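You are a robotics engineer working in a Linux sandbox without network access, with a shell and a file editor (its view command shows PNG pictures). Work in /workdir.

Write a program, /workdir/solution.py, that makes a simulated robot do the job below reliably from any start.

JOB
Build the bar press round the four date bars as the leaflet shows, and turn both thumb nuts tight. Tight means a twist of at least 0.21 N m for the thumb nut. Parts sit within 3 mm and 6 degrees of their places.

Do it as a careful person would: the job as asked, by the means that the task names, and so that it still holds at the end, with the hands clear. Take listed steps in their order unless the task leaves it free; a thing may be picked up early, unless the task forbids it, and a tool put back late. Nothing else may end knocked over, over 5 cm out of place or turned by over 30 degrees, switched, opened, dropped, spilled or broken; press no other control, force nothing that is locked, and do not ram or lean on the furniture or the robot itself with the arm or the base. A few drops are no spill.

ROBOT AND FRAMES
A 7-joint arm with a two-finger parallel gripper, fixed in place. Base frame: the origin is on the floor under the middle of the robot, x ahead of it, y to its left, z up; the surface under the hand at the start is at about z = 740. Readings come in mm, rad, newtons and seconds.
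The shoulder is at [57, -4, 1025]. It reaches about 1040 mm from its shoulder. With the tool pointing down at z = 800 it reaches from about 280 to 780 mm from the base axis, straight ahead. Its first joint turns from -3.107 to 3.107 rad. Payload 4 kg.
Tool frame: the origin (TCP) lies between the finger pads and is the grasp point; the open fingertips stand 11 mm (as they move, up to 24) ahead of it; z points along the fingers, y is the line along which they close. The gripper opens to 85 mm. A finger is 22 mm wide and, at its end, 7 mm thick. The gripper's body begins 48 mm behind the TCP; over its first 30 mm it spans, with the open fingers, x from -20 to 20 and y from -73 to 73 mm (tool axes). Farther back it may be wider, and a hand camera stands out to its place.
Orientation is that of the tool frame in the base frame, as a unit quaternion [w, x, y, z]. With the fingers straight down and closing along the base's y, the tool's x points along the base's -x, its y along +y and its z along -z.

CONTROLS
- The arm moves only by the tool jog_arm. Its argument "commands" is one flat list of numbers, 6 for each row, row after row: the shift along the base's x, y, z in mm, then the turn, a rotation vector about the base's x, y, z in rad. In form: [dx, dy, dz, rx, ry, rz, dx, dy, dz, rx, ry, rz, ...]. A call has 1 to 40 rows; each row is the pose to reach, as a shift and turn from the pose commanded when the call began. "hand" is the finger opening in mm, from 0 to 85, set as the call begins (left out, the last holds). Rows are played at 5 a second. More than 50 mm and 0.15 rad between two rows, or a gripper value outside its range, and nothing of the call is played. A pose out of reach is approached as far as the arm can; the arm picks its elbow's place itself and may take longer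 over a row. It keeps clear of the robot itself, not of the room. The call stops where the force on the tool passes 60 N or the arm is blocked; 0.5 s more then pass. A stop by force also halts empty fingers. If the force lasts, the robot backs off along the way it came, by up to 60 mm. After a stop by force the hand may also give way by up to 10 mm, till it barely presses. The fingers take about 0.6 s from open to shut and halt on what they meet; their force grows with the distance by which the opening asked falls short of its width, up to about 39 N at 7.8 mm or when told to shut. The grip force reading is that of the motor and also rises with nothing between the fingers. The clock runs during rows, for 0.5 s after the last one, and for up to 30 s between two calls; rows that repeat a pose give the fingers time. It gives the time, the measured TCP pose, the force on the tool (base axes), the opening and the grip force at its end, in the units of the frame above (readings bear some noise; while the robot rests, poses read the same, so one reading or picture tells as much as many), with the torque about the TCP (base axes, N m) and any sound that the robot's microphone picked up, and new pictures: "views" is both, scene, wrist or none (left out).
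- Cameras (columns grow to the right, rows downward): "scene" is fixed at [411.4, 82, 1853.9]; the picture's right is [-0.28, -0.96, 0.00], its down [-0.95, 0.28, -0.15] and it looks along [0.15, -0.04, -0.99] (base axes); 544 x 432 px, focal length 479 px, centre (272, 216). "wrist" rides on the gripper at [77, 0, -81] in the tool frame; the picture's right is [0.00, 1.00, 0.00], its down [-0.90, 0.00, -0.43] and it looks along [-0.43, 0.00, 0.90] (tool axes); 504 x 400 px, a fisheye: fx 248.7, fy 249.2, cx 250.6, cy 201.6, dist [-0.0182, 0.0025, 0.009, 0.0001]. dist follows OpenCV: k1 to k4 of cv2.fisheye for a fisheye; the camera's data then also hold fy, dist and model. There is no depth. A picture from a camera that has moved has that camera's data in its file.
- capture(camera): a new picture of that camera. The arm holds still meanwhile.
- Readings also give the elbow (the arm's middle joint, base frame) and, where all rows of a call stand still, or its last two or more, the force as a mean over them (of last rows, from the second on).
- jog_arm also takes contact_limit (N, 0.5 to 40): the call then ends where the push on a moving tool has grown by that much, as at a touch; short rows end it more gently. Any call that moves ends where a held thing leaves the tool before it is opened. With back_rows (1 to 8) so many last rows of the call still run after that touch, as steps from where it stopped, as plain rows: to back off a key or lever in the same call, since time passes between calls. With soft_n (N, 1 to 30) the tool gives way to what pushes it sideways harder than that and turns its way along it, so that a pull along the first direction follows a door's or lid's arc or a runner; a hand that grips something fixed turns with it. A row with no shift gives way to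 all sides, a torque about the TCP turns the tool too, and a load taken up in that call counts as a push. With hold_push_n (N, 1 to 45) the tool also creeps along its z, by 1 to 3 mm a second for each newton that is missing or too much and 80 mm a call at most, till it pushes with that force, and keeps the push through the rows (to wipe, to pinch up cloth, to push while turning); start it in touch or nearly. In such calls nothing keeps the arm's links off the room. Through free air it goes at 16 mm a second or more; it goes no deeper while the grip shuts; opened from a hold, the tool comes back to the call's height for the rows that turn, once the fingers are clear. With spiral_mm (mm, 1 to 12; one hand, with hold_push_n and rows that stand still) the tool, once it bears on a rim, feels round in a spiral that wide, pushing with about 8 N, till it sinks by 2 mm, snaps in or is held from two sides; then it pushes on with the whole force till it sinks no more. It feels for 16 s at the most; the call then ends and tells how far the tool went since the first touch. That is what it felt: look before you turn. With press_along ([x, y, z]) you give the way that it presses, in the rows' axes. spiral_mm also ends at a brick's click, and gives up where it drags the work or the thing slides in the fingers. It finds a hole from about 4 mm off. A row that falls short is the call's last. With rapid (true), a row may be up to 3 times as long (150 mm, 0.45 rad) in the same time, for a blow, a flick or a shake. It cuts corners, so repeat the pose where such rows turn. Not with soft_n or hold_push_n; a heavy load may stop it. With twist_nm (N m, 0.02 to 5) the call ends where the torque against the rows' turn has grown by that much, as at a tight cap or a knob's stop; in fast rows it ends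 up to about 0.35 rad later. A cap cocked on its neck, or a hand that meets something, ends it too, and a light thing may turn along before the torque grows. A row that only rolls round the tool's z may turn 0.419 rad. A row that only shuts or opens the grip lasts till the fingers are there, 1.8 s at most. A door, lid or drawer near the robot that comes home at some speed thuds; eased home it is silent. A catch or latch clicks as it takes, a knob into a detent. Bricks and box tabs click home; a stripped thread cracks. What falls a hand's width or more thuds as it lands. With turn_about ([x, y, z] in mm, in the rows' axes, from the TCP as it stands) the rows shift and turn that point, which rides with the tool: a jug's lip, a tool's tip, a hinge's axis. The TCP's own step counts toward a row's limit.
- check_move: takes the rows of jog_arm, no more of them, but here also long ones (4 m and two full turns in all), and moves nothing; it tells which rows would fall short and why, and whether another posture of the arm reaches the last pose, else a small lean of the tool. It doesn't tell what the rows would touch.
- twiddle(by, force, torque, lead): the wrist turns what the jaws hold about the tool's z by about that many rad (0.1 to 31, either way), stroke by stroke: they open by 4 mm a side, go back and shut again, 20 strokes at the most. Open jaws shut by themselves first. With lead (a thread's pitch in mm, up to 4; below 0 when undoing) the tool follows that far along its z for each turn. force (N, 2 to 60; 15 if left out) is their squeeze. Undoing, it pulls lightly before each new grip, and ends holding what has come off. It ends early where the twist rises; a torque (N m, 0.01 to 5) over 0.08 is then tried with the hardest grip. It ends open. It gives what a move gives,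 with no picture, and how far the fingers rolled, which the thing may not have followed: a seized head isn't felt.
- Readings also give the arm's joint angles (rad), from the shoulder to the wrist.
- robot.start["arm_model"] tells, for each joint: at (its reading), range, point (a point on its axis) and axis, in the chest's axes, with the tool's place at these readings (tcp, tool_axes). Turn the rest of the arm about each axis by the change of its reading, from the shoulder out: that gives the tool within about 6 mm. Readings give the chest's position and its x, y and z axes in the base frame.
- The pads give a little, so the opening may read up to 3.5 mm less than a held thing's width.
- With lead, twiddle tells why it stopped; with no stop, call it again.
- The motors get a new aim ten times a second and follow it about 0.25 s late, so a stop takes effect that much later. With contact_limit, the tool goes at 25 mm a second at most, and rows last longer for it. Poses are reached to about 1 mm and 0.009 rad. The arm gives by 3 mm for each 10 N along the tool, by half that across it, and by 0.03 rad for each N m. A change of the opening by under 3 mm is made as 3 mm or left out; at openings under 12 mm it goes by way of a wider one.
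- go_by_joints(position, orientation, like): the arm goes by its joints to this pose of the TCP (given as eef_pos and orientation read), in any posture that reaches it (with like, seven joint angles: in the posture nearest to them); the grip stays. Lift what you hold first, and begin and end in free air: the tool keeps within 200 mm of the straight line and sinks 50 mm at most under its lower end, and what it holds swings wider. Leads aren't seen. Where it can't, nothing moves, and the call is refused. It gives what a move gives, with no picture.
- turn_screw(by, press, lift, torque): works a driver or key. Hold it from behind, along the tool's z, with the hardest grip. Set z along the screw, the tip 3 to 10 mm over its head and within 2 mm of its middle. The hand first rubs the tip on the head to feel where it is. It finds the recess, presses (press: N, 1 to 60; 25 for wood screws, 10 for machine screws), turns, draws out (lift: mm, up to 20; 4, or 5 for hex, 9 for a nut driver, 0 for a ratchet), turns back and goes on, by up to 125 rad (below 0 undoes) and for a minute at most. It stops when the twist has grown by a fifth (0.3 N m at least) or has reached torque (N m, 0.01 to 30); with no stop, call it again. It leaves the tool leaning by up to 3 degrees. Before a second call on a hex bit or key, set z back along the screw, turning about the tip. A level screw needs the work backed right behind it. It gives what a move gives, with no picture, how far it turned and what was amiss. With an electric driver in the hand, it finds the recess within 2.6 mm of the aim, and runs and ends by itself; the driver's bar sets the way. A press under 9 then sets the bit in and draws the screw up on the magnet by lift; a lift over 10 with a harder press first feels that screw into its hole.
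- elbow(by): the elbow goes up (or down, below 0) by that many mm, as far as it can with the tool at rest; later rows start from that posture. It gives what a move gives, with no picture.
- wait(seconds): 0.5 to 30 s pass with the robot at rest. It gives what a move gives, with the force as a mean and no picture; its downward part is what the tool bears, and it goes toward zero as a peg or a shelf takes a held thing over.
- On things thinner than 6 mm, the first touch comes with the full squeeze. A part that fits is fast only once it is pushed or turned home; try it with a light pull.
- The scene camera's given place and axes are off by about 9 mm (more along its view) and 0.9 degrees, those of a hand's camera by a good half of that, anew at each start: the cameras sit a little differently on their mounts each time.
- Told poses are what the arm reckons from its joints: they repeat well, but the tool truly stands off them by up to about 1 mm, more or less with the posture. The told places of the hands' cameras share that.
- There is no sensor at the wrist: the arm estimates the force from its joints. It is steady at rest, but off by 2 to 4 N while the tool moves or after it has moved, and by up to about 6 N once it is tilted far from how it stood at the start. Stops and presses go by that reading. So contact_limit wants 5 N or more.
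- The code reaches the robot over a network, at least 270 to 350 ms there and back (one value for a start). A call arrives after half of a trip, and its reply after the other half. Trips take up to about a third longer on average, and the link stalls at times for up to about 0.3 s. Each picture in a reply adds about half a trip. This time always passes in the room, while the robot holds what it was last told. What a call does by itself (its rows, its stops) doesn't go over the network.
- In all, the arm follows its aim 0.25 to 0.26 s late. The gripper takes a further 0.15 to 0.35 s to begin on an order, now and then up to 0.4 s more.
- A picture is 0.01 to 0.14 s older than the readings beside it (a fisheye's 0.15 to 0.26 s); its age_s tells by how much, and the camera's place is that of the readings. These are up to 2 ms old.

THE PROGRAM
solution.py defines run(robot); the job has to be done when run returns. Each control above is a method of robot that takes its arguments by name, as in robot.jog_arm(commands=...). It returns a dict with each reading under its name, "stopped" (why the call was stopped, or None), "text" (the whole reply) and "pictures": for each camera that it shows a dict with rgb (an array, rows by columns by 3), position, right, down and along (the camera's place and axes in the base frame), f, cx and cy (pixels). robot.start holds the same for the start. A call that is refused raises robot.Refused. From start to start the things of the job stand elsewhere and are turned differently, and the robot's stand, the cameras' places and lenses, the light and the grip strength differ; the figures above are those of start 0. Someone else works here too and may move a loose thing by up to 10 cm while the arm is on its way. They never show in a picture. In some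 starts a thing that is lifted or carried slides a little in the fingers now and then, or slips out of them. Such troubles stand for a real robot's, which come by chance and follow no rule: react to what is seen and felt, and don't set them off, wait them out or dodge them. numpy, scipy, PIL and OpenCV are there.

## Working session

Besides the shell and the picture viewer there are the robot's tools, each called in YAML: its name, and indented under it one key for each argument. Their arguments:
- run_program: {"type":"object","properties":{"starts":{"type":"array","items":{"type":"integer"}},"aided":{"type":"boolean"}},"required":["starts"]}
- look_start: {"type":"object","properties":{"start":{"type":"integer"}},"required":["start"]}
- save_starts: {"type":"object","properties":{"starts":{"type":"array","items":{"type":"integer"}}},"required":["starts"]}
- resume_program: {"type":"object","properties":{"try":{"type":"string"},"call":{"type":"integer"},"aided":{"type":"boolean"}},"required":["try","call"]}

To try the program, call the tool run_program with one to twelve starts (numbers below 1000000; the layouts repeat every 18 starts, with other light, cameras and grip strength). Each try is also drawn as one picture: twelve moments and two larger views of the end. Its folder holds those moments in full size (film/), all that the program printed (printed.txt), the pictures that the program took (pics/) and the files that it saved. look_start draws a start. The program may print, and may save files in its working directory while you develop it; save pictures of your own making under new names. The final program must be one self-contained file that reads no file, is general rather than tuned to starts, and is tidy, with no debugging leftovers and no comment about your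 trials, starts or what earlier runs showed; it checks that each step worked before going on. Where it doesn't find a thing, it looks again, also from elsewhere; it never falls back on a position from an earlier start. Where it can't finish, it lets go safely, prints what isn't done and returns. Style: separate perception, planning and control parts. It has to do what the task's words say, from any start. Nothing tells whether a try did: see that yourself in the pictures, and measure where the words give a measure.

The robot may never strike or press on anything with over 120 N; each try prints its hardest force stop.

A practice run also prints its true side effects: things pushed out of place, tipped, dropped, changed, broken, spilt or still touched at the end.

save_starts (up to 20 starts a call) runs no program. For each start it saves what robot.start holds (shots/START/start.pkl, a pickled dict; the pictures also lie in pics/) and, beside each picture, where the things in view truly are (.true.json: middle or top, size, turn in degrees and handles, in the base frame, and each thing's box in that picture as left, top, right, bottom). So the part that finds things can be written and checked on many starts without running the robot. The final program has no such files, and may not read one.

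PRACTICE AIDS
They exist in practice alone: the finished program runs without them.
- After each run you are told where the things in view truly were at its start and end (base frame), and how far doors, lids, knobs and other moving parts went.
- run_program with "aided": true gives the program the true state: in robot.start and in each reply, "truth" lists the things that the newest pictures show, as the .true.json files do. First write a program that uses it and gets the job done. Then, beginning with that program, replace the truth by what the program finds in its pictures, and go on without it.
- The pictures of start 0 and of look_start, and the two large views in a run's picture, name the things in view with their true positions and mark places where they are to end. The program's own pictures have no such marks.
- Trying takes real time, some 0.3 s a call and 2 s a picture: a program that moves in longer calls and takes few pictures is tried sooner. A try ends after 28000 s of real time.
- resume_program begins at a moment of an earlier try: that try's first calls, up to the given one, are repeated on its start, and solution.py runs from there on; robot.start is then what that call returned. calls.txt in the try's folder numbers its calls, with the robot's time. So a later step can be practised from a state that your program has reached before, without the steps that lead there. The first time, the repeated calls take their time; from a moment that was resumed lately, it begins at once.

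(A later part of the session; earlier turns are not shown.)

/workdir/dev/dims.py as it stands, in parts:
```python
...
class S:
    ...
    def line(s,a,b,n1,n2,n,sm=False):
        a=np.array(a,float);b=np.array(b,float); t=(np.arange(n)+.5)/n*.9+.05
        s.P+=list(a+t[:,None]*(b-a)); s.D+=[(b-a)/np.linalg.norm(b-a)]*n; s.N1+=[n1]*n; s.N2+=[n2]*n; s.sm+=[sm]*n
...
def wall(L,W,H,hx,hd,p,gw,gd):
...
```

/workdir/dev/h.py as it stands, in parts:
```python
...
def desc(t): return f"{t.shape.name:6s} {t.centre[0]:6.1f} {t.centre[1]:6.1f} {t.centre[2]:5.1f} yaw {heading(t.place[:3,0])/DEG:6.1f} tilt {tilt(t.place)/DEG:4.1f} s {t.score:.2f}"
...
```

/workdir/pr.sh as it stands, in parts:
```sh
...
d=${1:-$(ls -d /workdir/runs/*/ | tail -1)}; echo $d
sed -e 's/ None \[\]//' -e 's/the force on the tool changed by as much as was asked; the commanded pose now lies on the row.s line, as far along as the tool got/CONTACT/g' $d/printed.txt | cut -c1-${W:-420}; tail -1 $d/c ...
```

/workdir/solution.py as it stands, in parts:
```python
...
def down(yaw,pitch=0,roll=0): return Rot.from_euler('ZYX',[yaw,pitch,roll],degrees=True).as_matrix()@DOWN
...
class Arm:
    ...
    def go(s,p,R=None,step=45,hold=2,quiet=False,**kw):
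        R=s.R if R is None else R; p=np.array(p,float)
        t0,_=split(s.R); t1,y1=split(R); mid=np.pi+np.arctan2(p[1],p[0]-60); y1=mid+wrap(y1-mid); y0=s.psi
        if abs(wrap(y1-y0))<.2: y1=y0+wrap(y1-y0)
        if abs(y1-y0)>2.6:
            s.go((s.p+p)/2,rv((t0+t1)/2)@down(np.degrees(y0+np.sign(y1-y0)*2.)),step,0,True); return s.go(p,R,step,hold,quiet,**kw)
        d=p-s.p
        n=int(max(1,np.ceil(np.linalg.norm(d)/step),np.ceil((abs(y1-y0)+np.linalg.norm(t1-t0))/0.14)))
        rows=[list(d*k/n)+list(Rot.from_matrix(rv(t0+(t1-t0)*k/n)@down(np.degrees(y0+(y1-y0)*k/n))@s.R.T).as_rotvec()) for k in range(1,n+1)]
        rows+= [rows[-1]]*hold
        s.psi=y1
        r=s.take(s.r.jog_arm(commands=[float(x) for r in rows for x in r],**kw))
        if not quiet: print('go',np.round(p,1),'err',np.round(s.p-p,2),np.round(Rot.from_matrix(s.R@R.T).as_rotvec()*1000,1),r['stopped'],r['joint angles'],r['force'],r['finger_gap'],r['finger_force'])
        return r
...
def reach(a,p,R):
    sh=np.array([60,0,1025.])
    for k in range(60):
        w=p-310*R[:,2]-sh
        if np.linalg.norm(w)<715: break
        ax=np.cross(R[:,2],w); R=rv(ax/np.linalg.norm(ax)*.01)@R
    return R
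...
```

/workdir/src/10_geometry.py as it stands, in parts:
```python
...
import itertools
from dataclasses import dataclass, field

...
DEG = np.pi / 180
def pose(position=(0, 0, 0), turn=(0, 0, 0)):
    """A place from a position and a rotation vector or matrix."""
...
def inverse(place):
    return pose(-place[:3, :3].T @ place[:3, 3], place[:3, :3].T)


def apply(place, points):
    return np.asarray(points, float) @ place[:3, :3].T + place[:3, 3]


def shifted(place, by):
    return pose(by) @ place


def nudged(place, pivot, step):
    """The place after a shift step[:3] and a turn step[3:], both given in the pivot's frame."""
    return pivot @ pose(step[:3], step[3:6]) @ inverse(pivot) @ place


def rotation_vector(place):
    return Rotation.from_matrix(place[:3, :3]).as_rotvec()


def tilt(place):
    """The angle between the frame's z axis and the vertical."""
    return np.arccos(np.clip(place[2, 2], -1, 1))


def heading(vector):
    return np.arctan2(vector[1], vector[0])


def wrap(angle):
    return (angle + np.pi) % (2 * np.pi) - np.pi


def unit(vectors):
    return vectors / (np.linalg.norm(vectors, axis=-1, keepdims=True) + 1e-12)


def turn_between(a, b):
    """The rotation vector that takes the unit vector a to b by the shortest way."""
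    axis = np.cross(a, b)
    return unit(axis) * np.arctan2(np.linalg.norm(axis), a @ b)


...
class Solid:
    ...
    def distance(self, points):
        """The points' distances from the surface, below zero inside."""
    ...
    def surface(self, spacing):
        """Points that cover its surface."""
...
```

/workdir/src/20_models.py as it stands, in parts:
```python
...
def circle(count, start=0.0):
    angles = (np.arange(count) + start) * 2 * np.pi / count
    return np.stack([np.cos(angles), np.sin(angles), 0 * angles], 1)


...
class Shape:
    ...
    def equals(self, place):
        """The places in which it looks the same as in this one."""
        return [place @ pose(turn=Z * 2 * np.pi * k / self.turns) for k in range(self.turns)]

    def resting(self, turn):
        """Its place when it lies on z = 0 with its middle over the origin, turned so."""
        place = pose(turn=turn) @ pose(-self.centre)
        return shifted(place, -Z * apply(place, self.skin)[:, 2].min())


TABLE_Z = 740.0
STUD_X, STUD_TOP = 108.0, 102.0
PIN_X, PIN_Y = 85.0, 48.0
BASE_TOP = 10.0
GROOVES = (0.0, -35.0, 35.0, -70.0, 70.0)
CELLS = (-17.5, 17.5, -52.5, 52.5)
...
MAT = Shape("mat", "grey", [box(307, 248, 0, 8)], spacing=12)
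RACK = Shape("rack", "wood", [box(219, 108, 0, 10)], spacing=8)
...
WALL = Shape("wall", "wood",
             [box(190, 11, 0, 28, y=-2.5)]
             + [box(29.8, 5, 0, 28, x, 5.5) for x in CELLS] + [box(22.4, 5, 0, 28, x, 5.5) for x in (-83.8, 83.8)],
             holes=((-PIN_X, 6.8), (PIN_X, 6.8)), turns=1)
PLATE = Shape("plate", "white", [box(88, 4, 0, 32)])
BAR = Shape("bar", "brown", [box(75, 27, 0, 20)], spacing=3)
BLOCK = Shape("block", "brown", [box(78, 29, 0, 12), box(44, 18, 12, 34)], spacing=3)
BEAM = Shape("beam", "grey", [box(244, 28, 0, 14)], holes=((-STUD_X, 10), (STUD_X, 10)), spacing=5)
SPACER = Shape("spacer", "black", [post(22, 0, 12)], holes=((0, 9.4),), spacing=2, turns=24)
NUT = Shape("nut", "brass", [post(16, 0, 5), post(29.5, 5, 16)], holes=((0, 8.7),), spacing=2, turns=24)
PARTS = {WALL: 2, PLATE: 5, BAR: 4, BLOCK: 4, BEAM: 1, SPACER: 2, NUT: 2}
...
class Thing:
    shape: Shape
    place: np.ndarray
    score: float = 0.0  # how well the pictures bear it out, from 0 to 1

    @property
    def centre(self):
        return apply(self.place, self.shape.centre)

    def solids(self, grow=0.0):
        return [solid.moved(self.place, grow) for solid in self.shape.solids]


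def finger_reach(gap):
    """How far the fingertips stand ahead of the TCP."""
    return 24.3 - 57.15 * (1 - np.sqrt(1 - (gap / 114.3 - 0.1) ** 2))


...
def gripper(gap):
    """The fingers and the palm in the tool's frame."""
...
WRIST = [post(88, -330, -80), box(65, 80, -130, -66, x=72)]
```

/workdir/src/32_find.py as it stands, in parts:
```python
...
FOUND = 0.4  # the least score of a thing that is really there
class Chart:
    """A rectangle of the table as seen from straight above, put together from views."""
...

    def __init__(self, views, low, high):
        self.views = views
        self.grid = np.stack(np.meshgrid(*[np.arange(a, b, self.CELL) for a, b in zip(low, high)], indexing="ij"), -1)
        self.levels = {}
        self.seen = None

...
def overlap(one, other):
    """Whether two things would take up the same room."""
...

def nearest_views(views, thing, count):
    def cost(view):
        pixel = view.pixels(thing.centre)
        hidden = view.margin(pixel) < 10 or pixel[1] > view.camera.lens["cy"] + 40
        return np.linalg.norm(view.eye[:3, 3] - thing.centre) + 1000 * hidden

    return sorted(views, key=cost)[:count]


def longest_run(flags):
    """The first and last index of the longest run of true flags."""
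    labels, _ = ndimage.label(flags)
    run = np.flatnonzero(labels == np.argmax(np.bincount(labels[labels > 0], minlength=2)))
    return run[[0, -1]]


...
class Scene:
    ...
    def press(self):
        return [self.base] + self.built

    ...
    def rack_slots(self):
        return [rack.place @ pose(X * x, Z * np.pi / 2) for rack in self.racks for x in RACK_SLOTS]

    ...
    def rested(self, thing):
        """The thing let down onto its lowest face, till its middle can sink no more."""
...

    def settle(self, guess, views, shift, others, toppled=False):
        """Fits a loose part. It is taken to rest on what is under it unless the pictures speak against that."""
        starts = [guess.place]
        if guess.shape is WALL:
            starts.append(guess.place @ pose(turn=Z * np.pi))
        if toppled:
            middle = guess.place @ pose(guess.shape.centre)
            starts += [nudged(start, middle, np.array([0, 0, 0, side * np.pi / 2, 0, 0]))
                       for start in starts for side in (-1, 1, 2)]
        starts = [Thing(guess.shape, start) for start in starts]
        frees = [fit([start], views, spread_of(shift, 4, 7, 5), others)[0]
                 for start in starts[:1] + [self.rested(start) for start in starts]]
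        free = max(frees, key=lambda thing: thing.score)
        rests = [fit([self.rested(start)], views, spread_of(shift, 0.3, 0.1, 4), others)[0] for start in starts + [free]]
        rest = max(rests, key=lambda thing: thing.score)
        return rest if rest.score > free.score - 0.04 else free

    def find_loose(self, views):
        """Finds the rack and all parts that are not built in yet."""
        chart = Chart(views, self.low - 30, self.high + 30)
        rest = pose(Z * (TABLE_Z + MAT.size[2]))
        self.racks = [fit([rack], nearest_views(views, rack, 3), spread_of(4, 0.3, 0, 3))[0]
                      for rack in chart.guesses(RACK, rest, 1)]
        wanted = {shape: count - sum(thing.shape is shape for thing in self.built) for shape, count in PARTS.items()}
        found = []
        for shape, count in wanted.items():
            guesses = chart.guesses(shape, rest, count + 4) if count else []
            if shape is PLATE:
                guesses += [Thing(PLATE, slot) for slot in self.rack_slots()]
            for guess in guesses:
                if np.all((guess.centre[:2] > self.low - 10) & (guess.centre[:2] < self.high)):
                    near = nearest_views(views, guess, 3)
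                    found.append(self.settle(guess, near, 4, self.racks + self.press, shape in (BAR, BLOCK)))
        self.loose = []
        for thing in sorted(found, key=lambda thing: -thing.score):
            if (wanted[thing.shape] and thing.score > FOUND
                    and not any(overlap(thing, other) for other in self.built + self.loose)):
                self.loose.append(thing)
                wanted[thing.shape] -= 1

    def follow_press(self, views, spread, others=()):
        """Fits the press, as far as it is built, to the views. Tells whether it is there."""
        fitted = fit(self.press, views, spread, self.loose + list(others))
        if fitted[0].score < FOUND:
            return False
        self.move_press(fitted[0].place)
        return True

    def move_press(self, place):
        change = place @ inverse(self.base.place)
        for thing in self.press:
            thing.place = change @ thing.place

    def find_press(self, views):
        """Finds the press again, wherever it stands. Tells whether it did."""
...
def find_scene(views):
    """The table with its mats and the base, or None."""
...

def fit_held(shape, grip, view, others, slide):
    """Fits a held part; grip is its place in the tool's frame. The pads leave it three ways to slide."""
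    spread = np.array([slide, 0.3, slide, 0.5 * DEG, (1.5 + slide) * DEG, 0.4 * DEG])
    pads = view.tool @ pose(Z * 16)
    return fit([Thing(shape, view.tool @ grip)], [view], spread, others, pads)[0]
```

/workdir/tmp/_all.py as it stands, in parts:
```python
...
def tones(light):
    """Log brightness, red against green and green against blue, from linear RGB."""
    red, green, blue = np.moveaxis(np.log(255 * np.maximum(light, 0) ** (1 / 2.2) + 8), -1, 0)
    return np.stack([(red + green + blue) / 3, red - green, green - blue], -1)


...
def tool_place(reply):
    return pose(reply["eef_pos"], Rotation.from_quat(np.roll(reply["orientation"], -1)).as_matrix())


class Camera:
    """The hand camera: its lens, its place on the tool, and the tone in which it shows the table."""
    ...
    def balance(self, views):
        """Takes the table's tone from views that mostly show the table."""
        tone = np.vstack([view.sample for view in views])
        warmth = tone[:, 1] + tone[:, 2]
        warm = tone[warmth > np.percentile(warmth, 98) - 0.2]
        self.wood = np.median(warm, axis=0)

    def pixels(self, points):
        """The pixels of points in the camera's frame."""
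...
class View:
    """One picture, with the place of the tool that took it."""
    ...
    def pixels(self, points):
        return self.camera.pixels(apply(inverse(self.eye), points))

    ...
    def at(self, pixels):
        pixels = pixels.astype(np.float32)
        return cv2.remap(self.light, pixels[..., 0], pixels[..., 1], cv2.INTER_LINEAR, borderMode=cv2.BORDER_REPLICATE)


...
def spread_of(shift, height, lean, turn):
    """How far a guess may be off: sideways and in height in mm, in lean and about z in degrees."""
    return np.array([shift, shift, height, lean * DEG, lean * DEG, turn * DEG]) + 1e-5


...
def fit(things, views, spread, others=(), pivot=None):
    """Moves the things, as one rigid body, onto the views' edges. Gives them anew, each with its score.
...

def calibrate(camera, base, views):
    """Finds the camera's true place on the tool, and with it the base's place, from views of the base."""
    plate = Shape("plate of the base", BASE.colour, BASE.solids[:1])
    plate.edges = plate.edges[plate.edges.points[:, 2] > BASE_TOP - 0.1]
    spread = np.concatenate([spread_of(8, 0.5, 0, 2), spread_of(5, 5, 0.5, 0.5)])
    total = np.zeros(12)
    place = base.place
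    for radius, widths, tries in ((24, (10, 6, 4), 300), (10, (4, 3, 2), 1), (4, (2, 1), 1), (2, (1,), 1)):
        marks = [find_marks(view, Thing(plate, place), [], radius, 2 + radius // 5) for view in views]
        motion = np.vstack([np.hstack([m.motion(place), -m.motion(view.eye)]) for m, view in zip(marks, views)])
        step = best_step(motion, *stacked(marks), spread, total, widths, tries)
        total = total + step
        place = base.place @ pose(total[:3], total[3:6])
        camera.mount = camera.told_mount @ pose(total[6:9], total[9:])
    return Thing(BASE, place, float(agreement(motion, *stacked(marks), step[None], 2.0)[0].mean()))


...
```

```bash
cd /workdir; python3 - <<'E'
p='src/32_find.py'; s=open(p).read()
s=s.replace('''def longest_run(''','''def speckled(view, thing):
    """Whether the thing's middle shows the speckles of a date bar."""
    grid = np.stack(np.meshgrid(np.arange(-28, 29, 2.0), np.arange(-6, 7, 2.0)), -1)
    points = apply(thing.place, np.dstack([grid, np.full(grid.shape[:2], thing.shape.centre[2])]))
    bright = tones(view.at(view.pixels(points + 5 * Z)))[..., 0]
    return np.median(np.abs(bright[:, 2:] - bright[:, :-2])) > 0.045


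def longest_run(''')
a=s.index('    def settle('); b=s.index('    def follow_press(')
s=s[:a]+'''    def settle(self, guess, views, shift, others, toppled=False):
        """Fits a loose part. It is taken to rest upright on what is under it unless the pictures speak against that."""
        def merit(thing):
            return thing.score - 0.05 * (tilt(thing.place) > 50 * DEG)

        starts = [guess.place]
        if guess.shape is WALL:
            starts.append(guess.place @ pose(turn=Z * np.pi))
        if toppled:
            middle = guess.place @ pose(guess.shape.centre)
            starts += [nudged(start, middle, np.array([0, 0, 0, quarters * np.pi / 2, 0, 0]))
                       for start in starts for quarters in ((1, 2, 3) if guess.shape in ONE_WAY_UP else (1,))]
        starts = [self.rested(Thing(guess.shape, start)) for start in starts]
        free = max([fit([start], views, spread_of(shift, 4, 7, 5), others)[0] for start in [guess] + starts], key=merit)
        rest = max([fit([start], views, spread_of(shift, 0.3, 0.1, 4), others)[0]
                    for start in starts + [self.rested(free)]], key=merit)
        return right_way_up(rest if merit(rest) > merit(free) - 0.05 else free)

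    def find_loose(self, views):
        """Finds the rack and all parts that are not built in yet."""
        chart = Chart(views, self.low - 30, self.high + 30)
        rest = pose(Z * (TABLE_Z + MAT.size[2]))
        self.racks = [fit([rack], nearest_views(views, rack, 3), spread_of(4, 0.3, 0, 3))[0]
                      for rack in chart.guesses(RACK, rest, 1)]
        wanted = {shape: count - sum(thing.shape is shape for thing in self.built) for shape, count in PARTS.items()}
        found = []
        for shape in [shape for shape, count in wanted.items() if count]:
            guesses = chart.guesses(shape, rest, wanted[shape] + (8 if shape.colour == "brown" else 3))
            if shape is PLATE:
                guesses += [Thing(PLATE, slot) for slot in self.rack_slots()]
            for guess in guesses:
                near = nearest_views(views, guess, 3)
                if (np.all((guess.centre[:2] > self.low - 10) & (guess.centre[:2] < self.high))
                        and (shape.colour != "brown" or speckled(near[0], guess) == (shape is BAR))):
                    found.append(self.settle(guess, near, 4, self.racks + self.press, shape.colour == "brown"))
        self.loose = []
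        for thing in sorted(found, key=lambda thing: -thing.score):
            if (wanted[thing.shape] and thing.score > FOUND
                    and not any(overlap(thing, other) for other in self.built + self.loose)):
                self.loose.append(thing)
                wanted[thing.shape] -= 1

'''+s[b:]
s=s.replace('''def nearest_views(''','''def right_way_up(thing):
    """The same thing with its z axis up, if it looks the same either way."""
    if thing.shape in ONE_WAY_UP or thing.place[2, 2] > -0.5:
        return thing
    return Thing(thing.shape, thing.place @ pose(2 * thing.shape.centre, Y * np.pi), thing.score)


def nearest_views(''')
open(p,'w').write(s)
p='src/20_models.py'; s=open(p).read()
s=s.replace('''NUT: 2}
''','''NUT: 2}
ONE_WAY_UP = (BLOCK, NUT)
''')
open(p,'w').write(s)
E
cat > src/40_plan.py <<'E'
# ======================================================================================================
# Planning
# ======================================================================================================

DOWN = pose(turn=Y * np.pi)
SHOULDER = np.array([60.0, 0.0, 1025.0])
WRIST_LENGTH = 310.0
EASY_REACH, FULL_REACH = 712.0, 724.0  # from the shoulder to the wrist
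SAFE_Z = TABLE_Z + STUD_TOP + 14  # the hand and its load travel above this
LEAFLET_SLOPE = 60 * DEG


@dataclass
class Handling:
    """How a kind of part is held and put in."""
    width: float  # between the pads
    tip: float  # the fingertips' height over its foot
    offsets: tuple  # where along it the fingers may take it
    rim: float  # the height over its seat at which it enters
    squeeze: float = 0.0  # by how much soft food is squeezed; hard parts get the full grip

    @property
    def shut(self):
        return self.width - self.squeeze if self.squeeze else 0.0


HANDLING = {
    WALL: Handling(16, 11, (0, 17.5, -17.5, 35, -35), 13),
    PLATE: Handling(4, 17, (0, 12, -12, 22, -22), 28),
    BAR: Handling(27, 12, (0, 9, -9, 18, -18), 32, squeeze=2.7),
    BLOCK: Handling(18, 17, (0, 8, -8), 12),
    BEAM: Handling(28, 3.5, (0, 20, -20, 35, -35), 37),
    SPACER: Handling(22, 2, (0,), 23),
    NUT: Handling(29, 4.7, (0,), 11),
}
FLOOR = BASE_TOP + 0.7
SEAT_HEIGHTS = {WALL: FLOOR, PLATE: FLOOR, BAR: FLOOR, BLOCK: FLOOR + 20, BEAM: FLOOR + 54, SPACER: FLOOR + 68,
                NUT: FLOOR + 80.3}


def all_seats(scene, shape):
    """The places of this kind of part in the press; plates and cells go by the walls as they stand."""
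    base, height = scene.base.place, SEAT_HEIGHTS[shape]
    if shape is WALL:
        return [base @ pose((0, -PIN_Y, height)), base @ pose((0, PIN_Y, height), Z * np.pi)]
    if shape is BEAM:
        return [base @ pose(Z * height)]
    if shape in (SPACER, NUT):
        return [base @ pose((x, 0, height)) for x in (-STUD_X, STUD_X)]
    right, left = sorted((inverse(base) @ wall.place for wall in scene.built if wall.shape is WALL),
                         key=lambda wall: wall[1, 3])
    seats = []
    for x in GROOVES if shape is PLATE else CELLS:
        one, two = apply(right, (x, 8, 28)), apply(left, (-x, 8, 28))
        seats.append(base @ pose((*(one + two)[:2] / 2, height), Z * heading(two - one)))
    return seats


def free_seats(scene, shape):
    taken = [thing.place[:2, 3] for thing in scene.built if thing.shape is shape]
    return [seat for seat in all_seats(scene, shape) if all(np.linalg.norm(seat[:2, 3] - t) > 12 for t in taken)]


def misfit(thing, seat):
    """How far the thing is from the seat: the shift of its middle, and its turn."""
    turns = [np.linalg.norm(rotation_vector(inverse(place) @ thing.place)) for place in thing.shape.equals(seat)]
    turn = tilt(inverse(seat) @ thing.place) if thing.shape.turns > 2 else min(turns)
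    return np.linalg.norm(thing.centre - apply(seat, thing.shape.centre)), turn


def lean_and_yaw(tool):
    """Splits the tool's turn into a yaw of the tool pointing down and a lean that follows it."""
    lean = turn_between(-Z, tool[:3, 2])
    return lean, heading((pose(turn=-lean) @ tool @ DOWN)[:3, 0])


def tool_pose(position, yaw, lean=(0, 0, 0)):
    return pose(position, lean) @ pose(turn=Z * yaw) @ DOWN


def middle_yaw(position):
    """The yaw at which the last joint stands in the middle of its range."""
    return np.pi + heading(position - SHOULDER)


def wrist_offset(tool):
    return apply(tool, -WRIST_LENGTH * Z) - SHOULDER


def within_reach(tool):
    """The pose, leaning as far as it must for the arm to reach it with ease."""
    while np.linalg.norm(wrist_offset(tool)) > EASY_REACH and tool[2, 2] < -0.5:
        axis = unit(np.cross(tool[:3, 2], wrist_offset(tool)))
        tool = nudged(tool, pose(tool[:3, 3]), np.array([0, 0, 0, *axis * 0.01]))
    return tool


def posture_cost(tool):
    wrist = wrist_offset(tool)
    turn = abs(wrap(lean_and_yaw(tool)[1] - middle_yaw(tool[:3, 3]))) / DEG
    if np.linalg.norm(wrist) > FULL_REACH or np.hypot(*wrist[:2]) < 240 or turn > 155:
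        return np.inf
    return 0.3 * max(0, np.linalg.norm(wrist) - EASY_REACH) + 0.01 * turn + 0.1 * max(0, turn - 115)


@functools.lru_cache(maxsize=None)
def hand_points(gap):
    spacings = [10] + 2 * [4, 6, 8, 8] + [20, 12]
    return np.vstack([solid.surface(spacing) for solid, spacing in zip(gripper(gap) + WRIST, spacings)])


class Room:
    """What the hand has to keep clear of."""

    def __init__(self, scene, without=None):
        self.scene = scene
        supports = scene.mats + scene.racks
        self.solids = [(solid, 2.0 if thing in supports else 5.0)
                       for thing in scene.things if thing is not without for solid in thing.solids()]
        self.middles = np.array([solid.place[:3, 3] for solid, _ in self.solids])
        self.radii = np.array([np.linalg.norm(solid.half) for solid, _ in self.solids])
        sideways = [thing.centre[1] for thing in scene.things]
        self.right = min(scene.low[1] - 35, min(sideways) - 110)
        self.left = max(scene.high[1] + 35, max(sideways) + 110)

    def crowding(self, points):
        """0 if the points are well clear, more the tighter it gets, and infinite where they touch."""
        height = points[:, 2] - TABLE_Z
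        leaflet = height * np.cos(LEAFLET_SLOPE) - (points[:, 0] - self.scene.high[0] + 10) * np.sin(LEAFLET_SLOPE)
        gaps = [(height.min(), 2.0), (leaflet.min(), 8.0),
                (min(points[:, 1].min() - self.right, self.left - points[:, 1].max()), 8.0)]
        points = points[height < STUD_TOP + 15]
        if len(points):
            outside = np.maximum(0, np.maximum(points.min(0) - self.middles, self.middles - points.max(0)))
            near = np.flatnonzero(np.linalg.norm(outside, axis=1) < self.radii + 5)
            gaps += [(self.solids[k][0].distance(points).min(), self.solids[k][1]) for k in near]
        if min(gap for gap, _ in gaps) < 0.8:
            return np.inf
        return sum(0.5 * max(0, wanted - gap) ** 2 for gap, wanted in gaps)

    def cost(self, tool, gap, way=Z):
        """How hard it is for the hand to stand there with this opening, coming from that way."""
        cost = posture_cost(tool)
        for back in (0, 20) if np.isfinite(cost) else ():
            cost += self.crowding(apply(shifted(tool, back * way), hand_points(round(gap))))
        return cost


@dataclass
class Pick:
    tool: np.ndarray
    opening: float
    grip: np.ndarray  # the part's place in the tool's frame once it is held
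    handling: Handling
    cost: float
    turn_over: np.ndarray = None  # the turn that sets a toppled part up again


def release_opening(handling):
    return min(85, max(handling.width + 6, 13))


def best_seat(room, shape, grip, seats):
    """The cost and the place of the seat that is best reached with this grip. Soft food is let go above it."""
    handling = HANDLING[shape]
    options = [(np.inf, None, None)]
    goals = [(seat, goal) for seat in seats for goal in shape.equals(seat)]
    for seat, goal in sorted(goals, key=lambda pair: posture_cost(pair[1] @ inverse(grip)))[:8]:
        for drop in (22, 24, 26) if shape is BAR else (0,):
            tool = shifted(goal, drop * Z) @ inverse(grip)
            cost = room.cost(tool, release_opening(handling)) + drop * 2
            cost += posture_cost(shifted(tool, Z * (handling.rim + 5 - drop))) + 0.2 * tilt(tool @ DOWN) / DEG
            options.append((cost, goal, drop))
    return min(options, key=lambda option: option[0])


def grasps(shape):
    """The tool's poses in the part's frame that hold it, each with a cost, cheapest first."""
    handling = HANDLING[shape]
    pitches = (0, 8, -8, 16, -16) if shape.turns <= 2 else (0, 10, -10)
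    options = []
    for yaw, offset, pitch, higher in itertools.product(np.arange(max(2, shape.turns)) * 2 * np.pi / max(2, shape.turns),
                                                        handling.offsets, pitches, (0, 2, 4)):
        tip = pose((offset, 0, handling.tip + higher), Z * yaw) @ pose(turn=Y * pitch * DEG) @ DOWN
        cost = 0.1 * abs(offset) + abs(pitch) * (3 if shape.turns > 2 else 0.4) + 3 * higher
        options.append((cost, tip @ pose(-Z * finger_reach(handling.width))))
    return sorted(options, key=lambda option: option[0])


def best_approach(room, tool, handling, rolls):
    """The cost, pose and opening for taking hold there. Rolled fingers set the part straight as they shut."""
    pads = tool @ pose(Z * (finger_reach(handling.width) - 6))
    best = (np.inf, None, None)
    for roll, spare in itertools.product(rolls, (18, 12, 8)):
        rolled = nudged(tool, pads, np.array([0, 0, 0, roll * DEG, 0, 0]))
        opening = min(85, handling.width + spare + abs(roll) / 3)
        cost = 0.7 * abs(roll) + 0.04 * (18 - spare) ** 2 + 0.1 * tilt(rolled @ DOWN) / DEG
        if cost + posture_cost(rolled) < best[0]:
            way = -rolled[:3, 2]
            cost += room.cost(rolled, opening, way)
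            cost += room.crowding(apply(rolled, hand_points(round(handling.width + 2))))
            best = min(best, (cost, rolled, opening), key=lambda option: option[0])
    return best


def plan_pick(scene, part, seats):
    """The best way to take the part so that it can go into one of the seats, or with no seats just to take it."""
    if tilt(part.place) > 50 * DEG:
        return plan_turn_over(scene, part)
    room, handling, best = Room(scene, part), HANDLING[part.shape], None
    for cost, grasp in grasps(part.shape):
        if best and cost > best.cost - 0.5:
            break
        taking, tool, opening = best_approach(room, part.place @ grasp, handling, (0, 5, -5, 10, -10, 15, -15, 20, -20))
        cost += taking
        if seats and np.isfinite(cost):
            cost += best_seat(room, part.shape, inverse(grasp), seats)[0]
        if cost < (best.cost if best else np.inf):
            best = Pick(tool, opening, inverse(grasp), handling, cost)
    return best


def plan_turn_over(scene, part):
    """A leaning hold on the ends of a toppled part, from which the hand can swing it upright."""
    room, shape, best = Room(scene, part), part.shape, None
    axis = unit(np.cross(part.place[:3, 2], Z))
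    width = shape.size[0]
    if shape.turns <= 2:
        which = np.argmax(np.abs(axis @ part.place[:3, :2]))
        axis, width = part.place[:3, which] * np.sign(axis @ part.place[:3, which]), shape.size[which]
    if width > 80:
        return None
    handling = Handling(width, 0, (0,), 0, HANDLING[shape].squeeze)
    swing = min(tilt(part.place), 90 * DEG)
    for side, lean, short, deeper in itertools.product((1, -1), (25, 35, 45, 55), (0, 12, 24), (4, 1, -2)):
        along = pose(turn=-axis * lean * DEG)[:3, :3] @ unit(-Z + axis * axis[2])
        tip = pose(part.centre, np.column_stack([np.cross(side * axis, along), side * axis, along]))
        grasp = tip @ pose(Z * (deeper - finger_reach(width)))
        cost, tool, opening = best_approach(room, grasp, handling, (0,))
        turn = axis * (swing - short * DEG)
        grip = inverse(grasp) @ part.place
        cost += 0.5 * short - 2 * deeper
        if cost < (best.cost if best else np.inf):
            aside = spare_place(room, shape, (pose(turn=turn) @ part.place)[:3, :3], grip, handling, part.centre)
            if aside is not None:
                best = Pick(tool, opening, grip, handling, cost, turn)
    return best


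def spare_place(room, shape, turn, grip, handling, near):
    """A free and flat place near by on which the held part can be put down, turned so but for its yaw."""
    scene = room.scene
    lying = [pose(turn=Z * yaw) @ shape.resting(turn) for yaw in np.array([0, 45, -45, 90, -90, 180]) * DEG]
    lying = [place for place in lying if apply(place @ inverse(grip), hand_points(round(handling.width)))[:, 2].min() > 1]
    spots = np.stack(np.meshgrid(*[np.arange(a + 40, b - 40, 20) for a, b in zip(scene.low, scene.high)]), -1).reshape(-1, 2)
    for spot in sorted(spots, key=lambda spot: np.linalg.norm(spot - near[:2]) + 0.3 * np.linalg.norm(spot - SHOULDER[:2])):
        for place in lying:
            outline = apply(place, shape.skin[::3]) * (1, 1, 0)
            outline = (*spot, 0) + outline + 10 * unit(outline)
            ground = scene.ground(outline, scene.mats + scene.racks + [scene.base])
            on_table = np.all((outline[:, :2] > scene.low + 10) & (outline[:, :2] < scene.high - 10))
            if on_table and np.ptp(ground) < 1 and ground[0] < TABLE_Z + MAT.size[2] + 1:
                place = shifted(place, (*spot, ground[0]))
                if (room.crowding(outline + Z * (ground[0] + 9)) < 1
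                        and room.cost(place @ inverse(grip), min(85, handling.width + 18)) < 10):
                    return place
    return None


def raised(tool, load):
    """The pose, as high as it must be for the fingers and these points of their load to pass over everything."""
    tips = apply(tool, np.vstack([load, hand_points(40)]))
    return shifted(tool, Z * max(0, SAFE_Z - tips[:, 2].min()))


def camera_at(camera, position, yaw, pitch=0.0):
    """The tool's pose that puts the camera there; the pitch swings its view from the fingers outward."""
    tool = tool_pose((0, 0, 0), yaw) @ pose(turn=Y * pitch)
    for _ in range(3):
        tool = within_reach(shifted(tool, position - apply(tool, camera.mount[:3, 3])))
    return tool


def survey_poses(camera, again):
    """Views that together show the table; they differ each time that it is looked over again."""
    shift = 35 * np.array([np.sin(2.1 * again), np.sin(1.3 * again)])
    spots = [(490, 120), (490, 380), (690, 360), (720, 120), (720, -120), (690, -340), (490, -340), (490, -120)]
    return [camera_at(camera, np.array([*(spot + shift), TABLE_Z + 320 - 30 * (again % 2)]), np.pi) for spot in spots]


def calibration_poses(camera, base):
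    """Views of the base from all round, with the tool leaning this way and that."""
    top = apply(base.place, Z * BASE_TOP)
    poses = []
    for yaw, pitch, height in ((-130, 22, 230), (-70, -8, 215), (-40, 28, 200), (0, 5, 260), (40, 28, 200),
                               (70, -8, 215), (130, 22, 230)):
        yaw = middle_yaw(top) + yaw * DEG
        sight = (tool_pose((0, 0, 0), yaw) @ pose(turn=Y * (pitch + 14) * DEG) @ camera.mount)[:3, 2]
        tool = camera_at(camera, top + sight * height / sight[2], yaw, pitch * DEG)
        poses.append(within_reach(raised(tool, np.zeros((1, 3)))))
    return poses


def pull_needed(scene):
    """The shift of the base that brings its far stud within the reach of a hand that points straight down."""
    studs = [tool_pose(seat[:3, 3] + Z * (HANDLING[NUT].rim + 35), 0) for seat in all_seats(scene, NUT)]
    far = max((wrist_offset(tool) for tool in studs), key=np.linalg.norm)
    if np.linalg.norm(far) < FULL_REACH - 2:
        return np.zeros(3)
    return -unit(far * (1, 1, 0)) * min(40, np.linalg.norm(far) - EASY_REACH)


E
cat > src/50_arm.py <<'E'
# ======================================================================================================
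# Control: the arm
# ======================================================================================================

class Trouble(Exception):
    """A step didn't work; the table has to be looked over before it is tried again."""


class Arm:
    def __init__(self, robot):
        self.robot = robot
        self.camera = Camera(robot.start)
        self.load = np.zeros((1, 3))  # points of what the hand holds, in the tool's frame
        self.yaw = middle_yaw(np.array(robot.start["eef_pos"])) + robot.start["joint angles"][6]
        self.read(robot.start)

    def read(self, reply):
        self.reply = reply
        self.tool = tool_place(reply)
        self.gap = reply["finger_gap"]
        expected = middle_yaw(self.tool[:3, 3]) + reply["joint angles"][6]
        self.yaw = expected + wrap(lean_and_yaw(self.tool)[1] - expected)
        return reply

    def jog(self, rows, **options):
        return self.read(self.robot.jog_arm(commands=[float(value) for row in rows for value in row], **options))

    def rows_to(self, target, step):
        """Rows along a straight line; the yaw goes the way round that the last joint allows."""
        lean, yaw = lean_and_yaw(target)
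        middle = middle_yaw(target[:3, 3])
        yaw = self.yaw + wrap(yaw - self.yaw) if abs(wrap(yaw - self.yaw)) < 0.3 else middle + wrap(yaw - middle)
        start = np.array([*self.tool[:3, 3], *lean_and_yaw(self.tool)[0], self.yaw])
        way = np.array([*target[:3, 3], *lean, yaw]) - start
        whole = abs(way[6]) < 2.4
        way = way if whole else way * 2 / abs(way[6])
        count = int(np.clip(np.ceil(max(np.linalg.norm(way[:3]) / step, (np.linalg.norm(way[3:6]) + abs(way[6])) / 0.13)), 1, 37))
        rows = []
        for point in start + np.linspace(0, 1, count + 1)[1:, None] * way:
            turn = rotation_vector(tool_pose(point[:3], point[6], point[3:6]) @ inverse(self.tool))
            rows.append([*(point[:3] - start[:3]), *turn])
        return rows, whole

    def move(self, target, step=40, look=False, **options):
        """Goes there in a straight line. Tells whether it got there without a stop."""
        while True:
            rows, whole = self.rows_to(target, step)
            views = "wrist" if look and whole else "none"
            if self.jog(rows + rows[-1:] * (2 if look else 1), views=views, **options)["stopped"]:
                return False
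            if whole:
                return True

    def feel(self, target, step, limit=6, **options):
        """Goes there by steps of this length, but stops at a touch. Tells whether it touched nothing."""
        return self.move(target, step, contact_limit=limit, **options)

    def trim(self, target, within=0.25):
        """Makes the last small corrections to a pose."""
        for _ in range(4):
            if np.linalg.norm(target[:2, 3] - self.tool[:2, 3]) < within and self.error(target) < 4 * within:
                return
            self.move(target)

    def error(self, target):
        """How far the tool is off: in mm, with its turn taken at a hand's length."""
        return np.linalg.norm(target[:3, 3] - self.tool[:3, 3]) + 80 * np.linalg.norm(rotation_vector(inverse(target) @ self.tool))

    def rise(self, **options):
        """Goes straight up to where the hand and its load pass over everything."""
        above = raised(self.tool, self.load)
        if above[2, 3] > self.tool[2, 3] + 3:
            if np.linalg.norm(wrist_offset(above)) > FULL_REACH:
                above = raised(within_reach(above), self.load)
            self.move(above, 25, **options)

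    def travel(self, target, **options):
        """Goes over everything to the place above the target."""
        self.rise()
        above = raised(target, self.load)
        if np.linalg.norm(wrist_offset(above)) > FULL_REACH:
            above = raised(within_reach(above), self.load)
        if not self.move(above, **options) or self.error(above) > 15:
            raise Trouble(f"the arm didn't get there: {self.reply['stopped']}")

    def set_hand(self, opening):
        self.jog([[0] * 6] * 4, hand=float(opening))

    def view(self):
        """The picture of the last move, or else a new one."""
        if "wrist" not in self.reply["pictures"] or self.reply["stopped"]:
            self.jog([[0] * 6] * 2, views="wrist")
        return View(self.camera, self.reply)

    def look_from(self, target, **options):
        self.travel(target, look=True, **options)
        return self.view()


E
cat > src/60_job.py <<'E'
# ======================================================================================================
# Control: the job
# ======================================================================================================

ATTEMPTS = 8
THREAD_PITCH = 1.25
TIGHT = 0.32  # N m; well over the twist that is asked for


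class Unfinished(Exception):
    """The job can't be taken any further."""


def search_pattern(step):
    """Offsets in ever wider rings round a guess."""
    return [np.zeros(3)] + [ring * step * out for ring in (1, 2, 3) for out in circle(6 * ring, 0.5 * ring)]


class Builder:
    def __init__(self, robot):
        self.arm = Arm(robot)
        self.scene = None
        self.surveys = 0
        self.held = None  # the part in the hand, and the pick that took it
        self.pick = None

    # Looking

    def survey(self):
        views = [self.arm.look_from(tool, hand=85) for tool in survey_poses(self.arm.camera, self.surveys)]
        self.surveys += 1
        return views

    def get_bearings(self):
        """Finds the table, the base and the parts, and the camera's true place on the hand."""
        camera = self.arm.camera
        for _ in range(4):
            views = self.survey()
            camera.balance(views)
            self.scene = scene = find_scene(views)
            if scene is None:
                continue
            scene.base = calibrate(camera, scene.base, [self.arm.look_from(tool)
                                                        for tool in calibration_poses(camera, scene.base)])
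            if scene.base.score > 0.65:
                scene.mats = [fit([mat], views, spread_of(4, 0.1, 0, 2))[0] for mat in scene.mats]
                scene.find_loose(views)
                return
            camera.mount = camera.told_mount
        raise Unfinished("the base wasn't found")

    def take_stock(self):
        """Looks the whole table over again."""
        for _ in range(3):
            views = self.survey()
            if self.scene.find_press(views):
                self.scene.find_loose(views)
                return
        raise Unfinished("the press wasn't found again")

    def study(self, part):
        """Looks at a loose part from both sides and fits it anew."""
        arm, scene = self.arm, self.scene
        yaw = heading(part.place[:3, 0]) if part.shape.turns <= 2 else middle_yaw(part.centre)
        yaw = min((yaw, yaw + np.pi), key=lambda yaw: abs(wrap(yaw - middle_yaw(part.centre))))
        room, views = Room(scene), []
        for side in (-1, 1):
            poses = [within_reach(raised(tool_pose(part.centre, yaw) @ pose((-15, side * by, 0)), arm.load))
                     for by in (60, 30, 0, -25)]
            clear = [tool for tool in poses if room.crowding(apply(tool, hand_points(60))) < 5]
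            views.append(arm.look_from((clear or poses[2:])[0], hand=60))
        self.update(part, scene.settle(part, views, 4, self.others(part), toppled=True))
        return views

    def others(self, part):
        return [thing for thing in self.scene.things if thing is not part]

    @staticmethod
    def update(part, fitted):
        if fitted.score < FOUND:
            raise Trouble(f"the {part.shape.name} isn't where it was")
        part.place, part.score = fitted.place, fitted.score

    # Taking and putting down

    def plan(self, part):
        pick = plan_pick(self.scene, part, free_seats(self.scene, part.shape)) or plan_pick(self.scene, part, [])
        if pick is None:
            raise Trouble(f"there is no way to take the {part.shape.name}")
        return pick

    def take(self, part):
        """Looks at the part, takes it and lifts it."""
        arm = self.arm
        views = self.study(part)
        for _ in range(3):
            pick = self.plan(part)
            top = apply(part.place, part.shape.skin)[:, 2].max()
            back = (top + 10 - apply(pick.tool, Z * finger_reach(pick.opening))[2]) / -pick.tool[2, 2]
            before = pick.tool @ pose(-Z * back)
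            arm.travel(before, hand=pick.opening)
            if not arm.feel(before, 8, 8, look=True):
                raise Trouble(f"something is in the way above the {part.shape.name}")
            planned = Thing(part.shape, part.place)
            self.update(part, self.scene.settle(part, views + [arm.view()], 2, self.others(part)))
            if fit([part], [arm.view()], spread_of(1, 1, 1, 1), self.others(part))[0].score < FOUND:
                raise Trouble(f"the {part.shape.name} was moved")
            shift, turn = misfit(part, planned.place)
            if shift < 3 and turn < 5 * DEG:
                break
        change = closest_equal(part, planned.place) @ inverse(planned.place)
        if not arm.feel(change @ pick.tool, 3, 6) and arm.error(change @ pick.tool) > 4:
            arm.move(before)
            raise Trouble(f"the fingers didn't get round the {part.shape.name}")
        arm.set_hand(pick.handling.shut)
        self.scene.loose.remove(part)
        self.held, self.pick = part, pick
        arm.load = apply(pick.grip, part.shape.skin)
        self.check_hold()
        arm.move(shifted(arm.tool, 20 * Z), 5)
        self.check_hold()
        arm.rise()
        self.check_hold()

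    def check_hold(self):
        handling, gap = self.pick.handling, self.arm.gap
        least = handling.shut + 0.5 if handling.squeeze else max(2, handling.width - 3.5)
        if not least < gap < handling.width + 3:
            raise Trouble(f"the {self.held.shape.name} isn't held as it should be (opening {gap:.1f} mm)")

    def measure_hold(self, view, slide):
        """Fits the held part in the view, and gives how far its ends have moved in the fingers."""
        self.check_hold()
        fitted = fit_held(self.held.shape, self.pick.grip, view, self.scene.press, slide)
        if fitted.score < 0.3:
            raise Trouble(f"the {self.held.shape.name} doesn't show in the hand")
        grip = inverse(view.tool) @ fitted.place
        load = apply(grip, self.held.shape.skin)
        moved = np.linalg.norm(load - self.arm.load, axis=1).max()
        self.pick.grip, self.arm.load = grip, load
        self.held.place = fitted.place
        return moved

    def let_go(self):
        """Opens the hand and takes it up."""
        arm = self.arm
        arm.set_hand(release_opening(self.pick.handling))
        self.held.place = arm.tool @ self.pick.grip
        self.held, arm.load = None, np.zeros((1, 3))
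        arm.rise(look=True)

    def put_aside(self):
        """Puts the held part down on a free place, upright as far as the hold allows."""
        arm, scene, part, pick = self.arm, self.scene, self.held, self.pick
        arm.rise()
        room, now = Room(scene), arm.tool @ pick.grip
        if pick.turn_over is None:
            turn = pose(turn=turn_between(now[:3, 2], Z)) @ now
        else:
            turn = pose(turn=pick.turn_over) @ part.place
        if part.shape is PLATE and pick.turn_over is None:
            empty = [slot for slot in scene.rack_slots()
                     if all(np.linalg.norm(thing.place[:2, 3] - slot[:2, 3]) > 20 for thing in scene.loose)]
            place = best_seat(Room(replace(scene, racks=[])), PLATE, pick.grip, empty)[1]
        else:
            place = spare_place(room, part.shape, turn[:3, :3], pick.grip, pick.handling, now[:3, 3])
        if place is None:
            place = shifted(now, Z * (TABLE_Z - apply(now, part.shape.skin)[:, 2].min()))
        tool = place @ inverse(pick.grip)
        arm.travel(tool)
        arm.feel(shifted(tool, 15 * Z), 8, 8)
        arm.feel(shifted(tool, Z * (1.5 if pick.handling.squeeze else -3)), 1, 5)
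        self.let_go()
        scene.loose.append(scene.rested(part))
        return scene.loose[-1]

    def recover(self):
        """Frees the hand and looks the table over."""
        if self.held is not None:
            if self.arm.gap > self.pick.handling.shut + 0.5 + (0 if self.pick.handling.squeeze else 1):
                self.put_aside()
            else:
                self.held, self.arm.load = None, np.zeros((1, 3))
        self.take_stock()

    # Building

    def over_seat(self):
        """Brings the held part above its seat and looks at both. Gives the seat, in the base's frame, and the drop."""
        arm, scene, shape = self.arm, self.scene, self.held.shape
        for _ in range(3):
            _, seat, drop = best_seat(Room(scene), shape, self.pick.grip, free_seats(scene, shape))
            if seat is None:
                return None, None
            view = arm.look_from(seat @ inverse(self.pick.grip))
            before = scene.base.place
            self.measure_hold(view, 4)
            if not scene.follow_press([view], spread_of(3, 0.3, 0.1, 1.5), [self.held]):
                self.take_stock()
            elif misfit(scene.base, before)[0] < 8:
                break
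        _, seat, drop = best_seat(Room(scene), shape, self.pick.grip, free_seats(scene, shape))
        if shape is NUT and (tilt(self.pick.grip @ DOWN) > 4 * DEG or abs(self.pick.grip[0, 3]) > 2.5):
            seat = None
        return (None, None) if seat is None else (inverse(scene.base.place) @ seat, drop)

    def tool_for(self, seat, height, offset=(0, 0, 0)):
        """The tool's pose that holds the part at this height over the seat."""
        return shifted(self.scene.base.place @ seat, offset + Z * height) @ inverse(self.pick.grip)

    def aim(self, seat):
        """Holds the part just over the rim and measures it against the press."""
        arm = self.arm
        arm.feel(self.tool_for(seat, self.pick.handling.rim + 6), 8, 8, look=True)
        view = arm.view()
        self.measure_hold(view, 2)
        if not self.scene.follow_press([view], spread_of(1.5, 0.3, 0.1, 0.7), [self.held]):
            raise Trouble("the press was moved")

    def insert(self, seat, drop):
        """Lowers the held part into its seat, trying round about where it catches on the rim."""
        arm, shape, rim = self.arm, self.held.shape, self.pick.handling.rim
        for offset in [np.zeros(3)] + search_pattern(0.8)[:10]:
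            self.aim(seat)
            arm.move(self.tool_for(seat, rim + 2.5, offset))
            arm.trim(self.tool_for(seat, rim + 2.5, offset))
            start = arm.tool
            entered = arm.feel(shifted(start, -7.5 * Z), 1, 5, look=shape.turns <= 2)
            if entered and shape.turns <= 2:
                entered = self.measure_hold(arm.view(), 2) < 2.5
            if entered:
                depth = rim + 2.5 - drop + (0 if drop else 2.5)
                arm.feel(shifted(start, -Z * depth), 1.5, 6)
                if (inverse(self.scene.base.place @ seat) @ arm.tool @ self.pick.grip)[2, 3] < drop + 2.2:
                    return
            arm.move(shifted(start, 3 * Z), 5)
        raise Trouble(f"the {shape.name} doesn't go in")

    def check_seated(self, part, seat):
        """Looks whether the part that was let go sits in its seat, and counts it to the press."""
        scene, view = self.scene, self.arm.view()
        guess = Thing(part.shape, scene.base.place @ seat)
        scene.follow_press([view], spread_of(1.5, 0.3, 0.1, 0.7), [guess])
        guess = Thing(part.shape, scene.base.place @ seat)
        seated = fit([guess], [view], spread_of(0.7, 0.2, 0.3, 0.7), scene.press)[0]
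        free = fit([guess], [view], spread_of(2, 5, 5, 3), scene.press)[0]
        shift, turn = misfit(free, guess.place)
        if seated.score < FOUND or (free.score > seated.score + 0.1 and (shift > 3 or turn > 5 * DEG)):
            raise Trouble(f"the {part.shape.name} doesn't sit in its place")
        scene.built.append(seated)

    def build_in(self, shape):
        """Takes one part of this kind and builds it in."""
        part = None
        for attempt in range(ATTEMPTS):
            try:
                parts = sorted((thing for thing in self.scene.loose if thing.shape is shape),
                               key=lambda thing: np.linalg.norm(thing.centre - SHOULDER) + 500 * tilt(thing.place))
                if not parts:
                    raise Trouble(f"no {shape.name} is to be seen")
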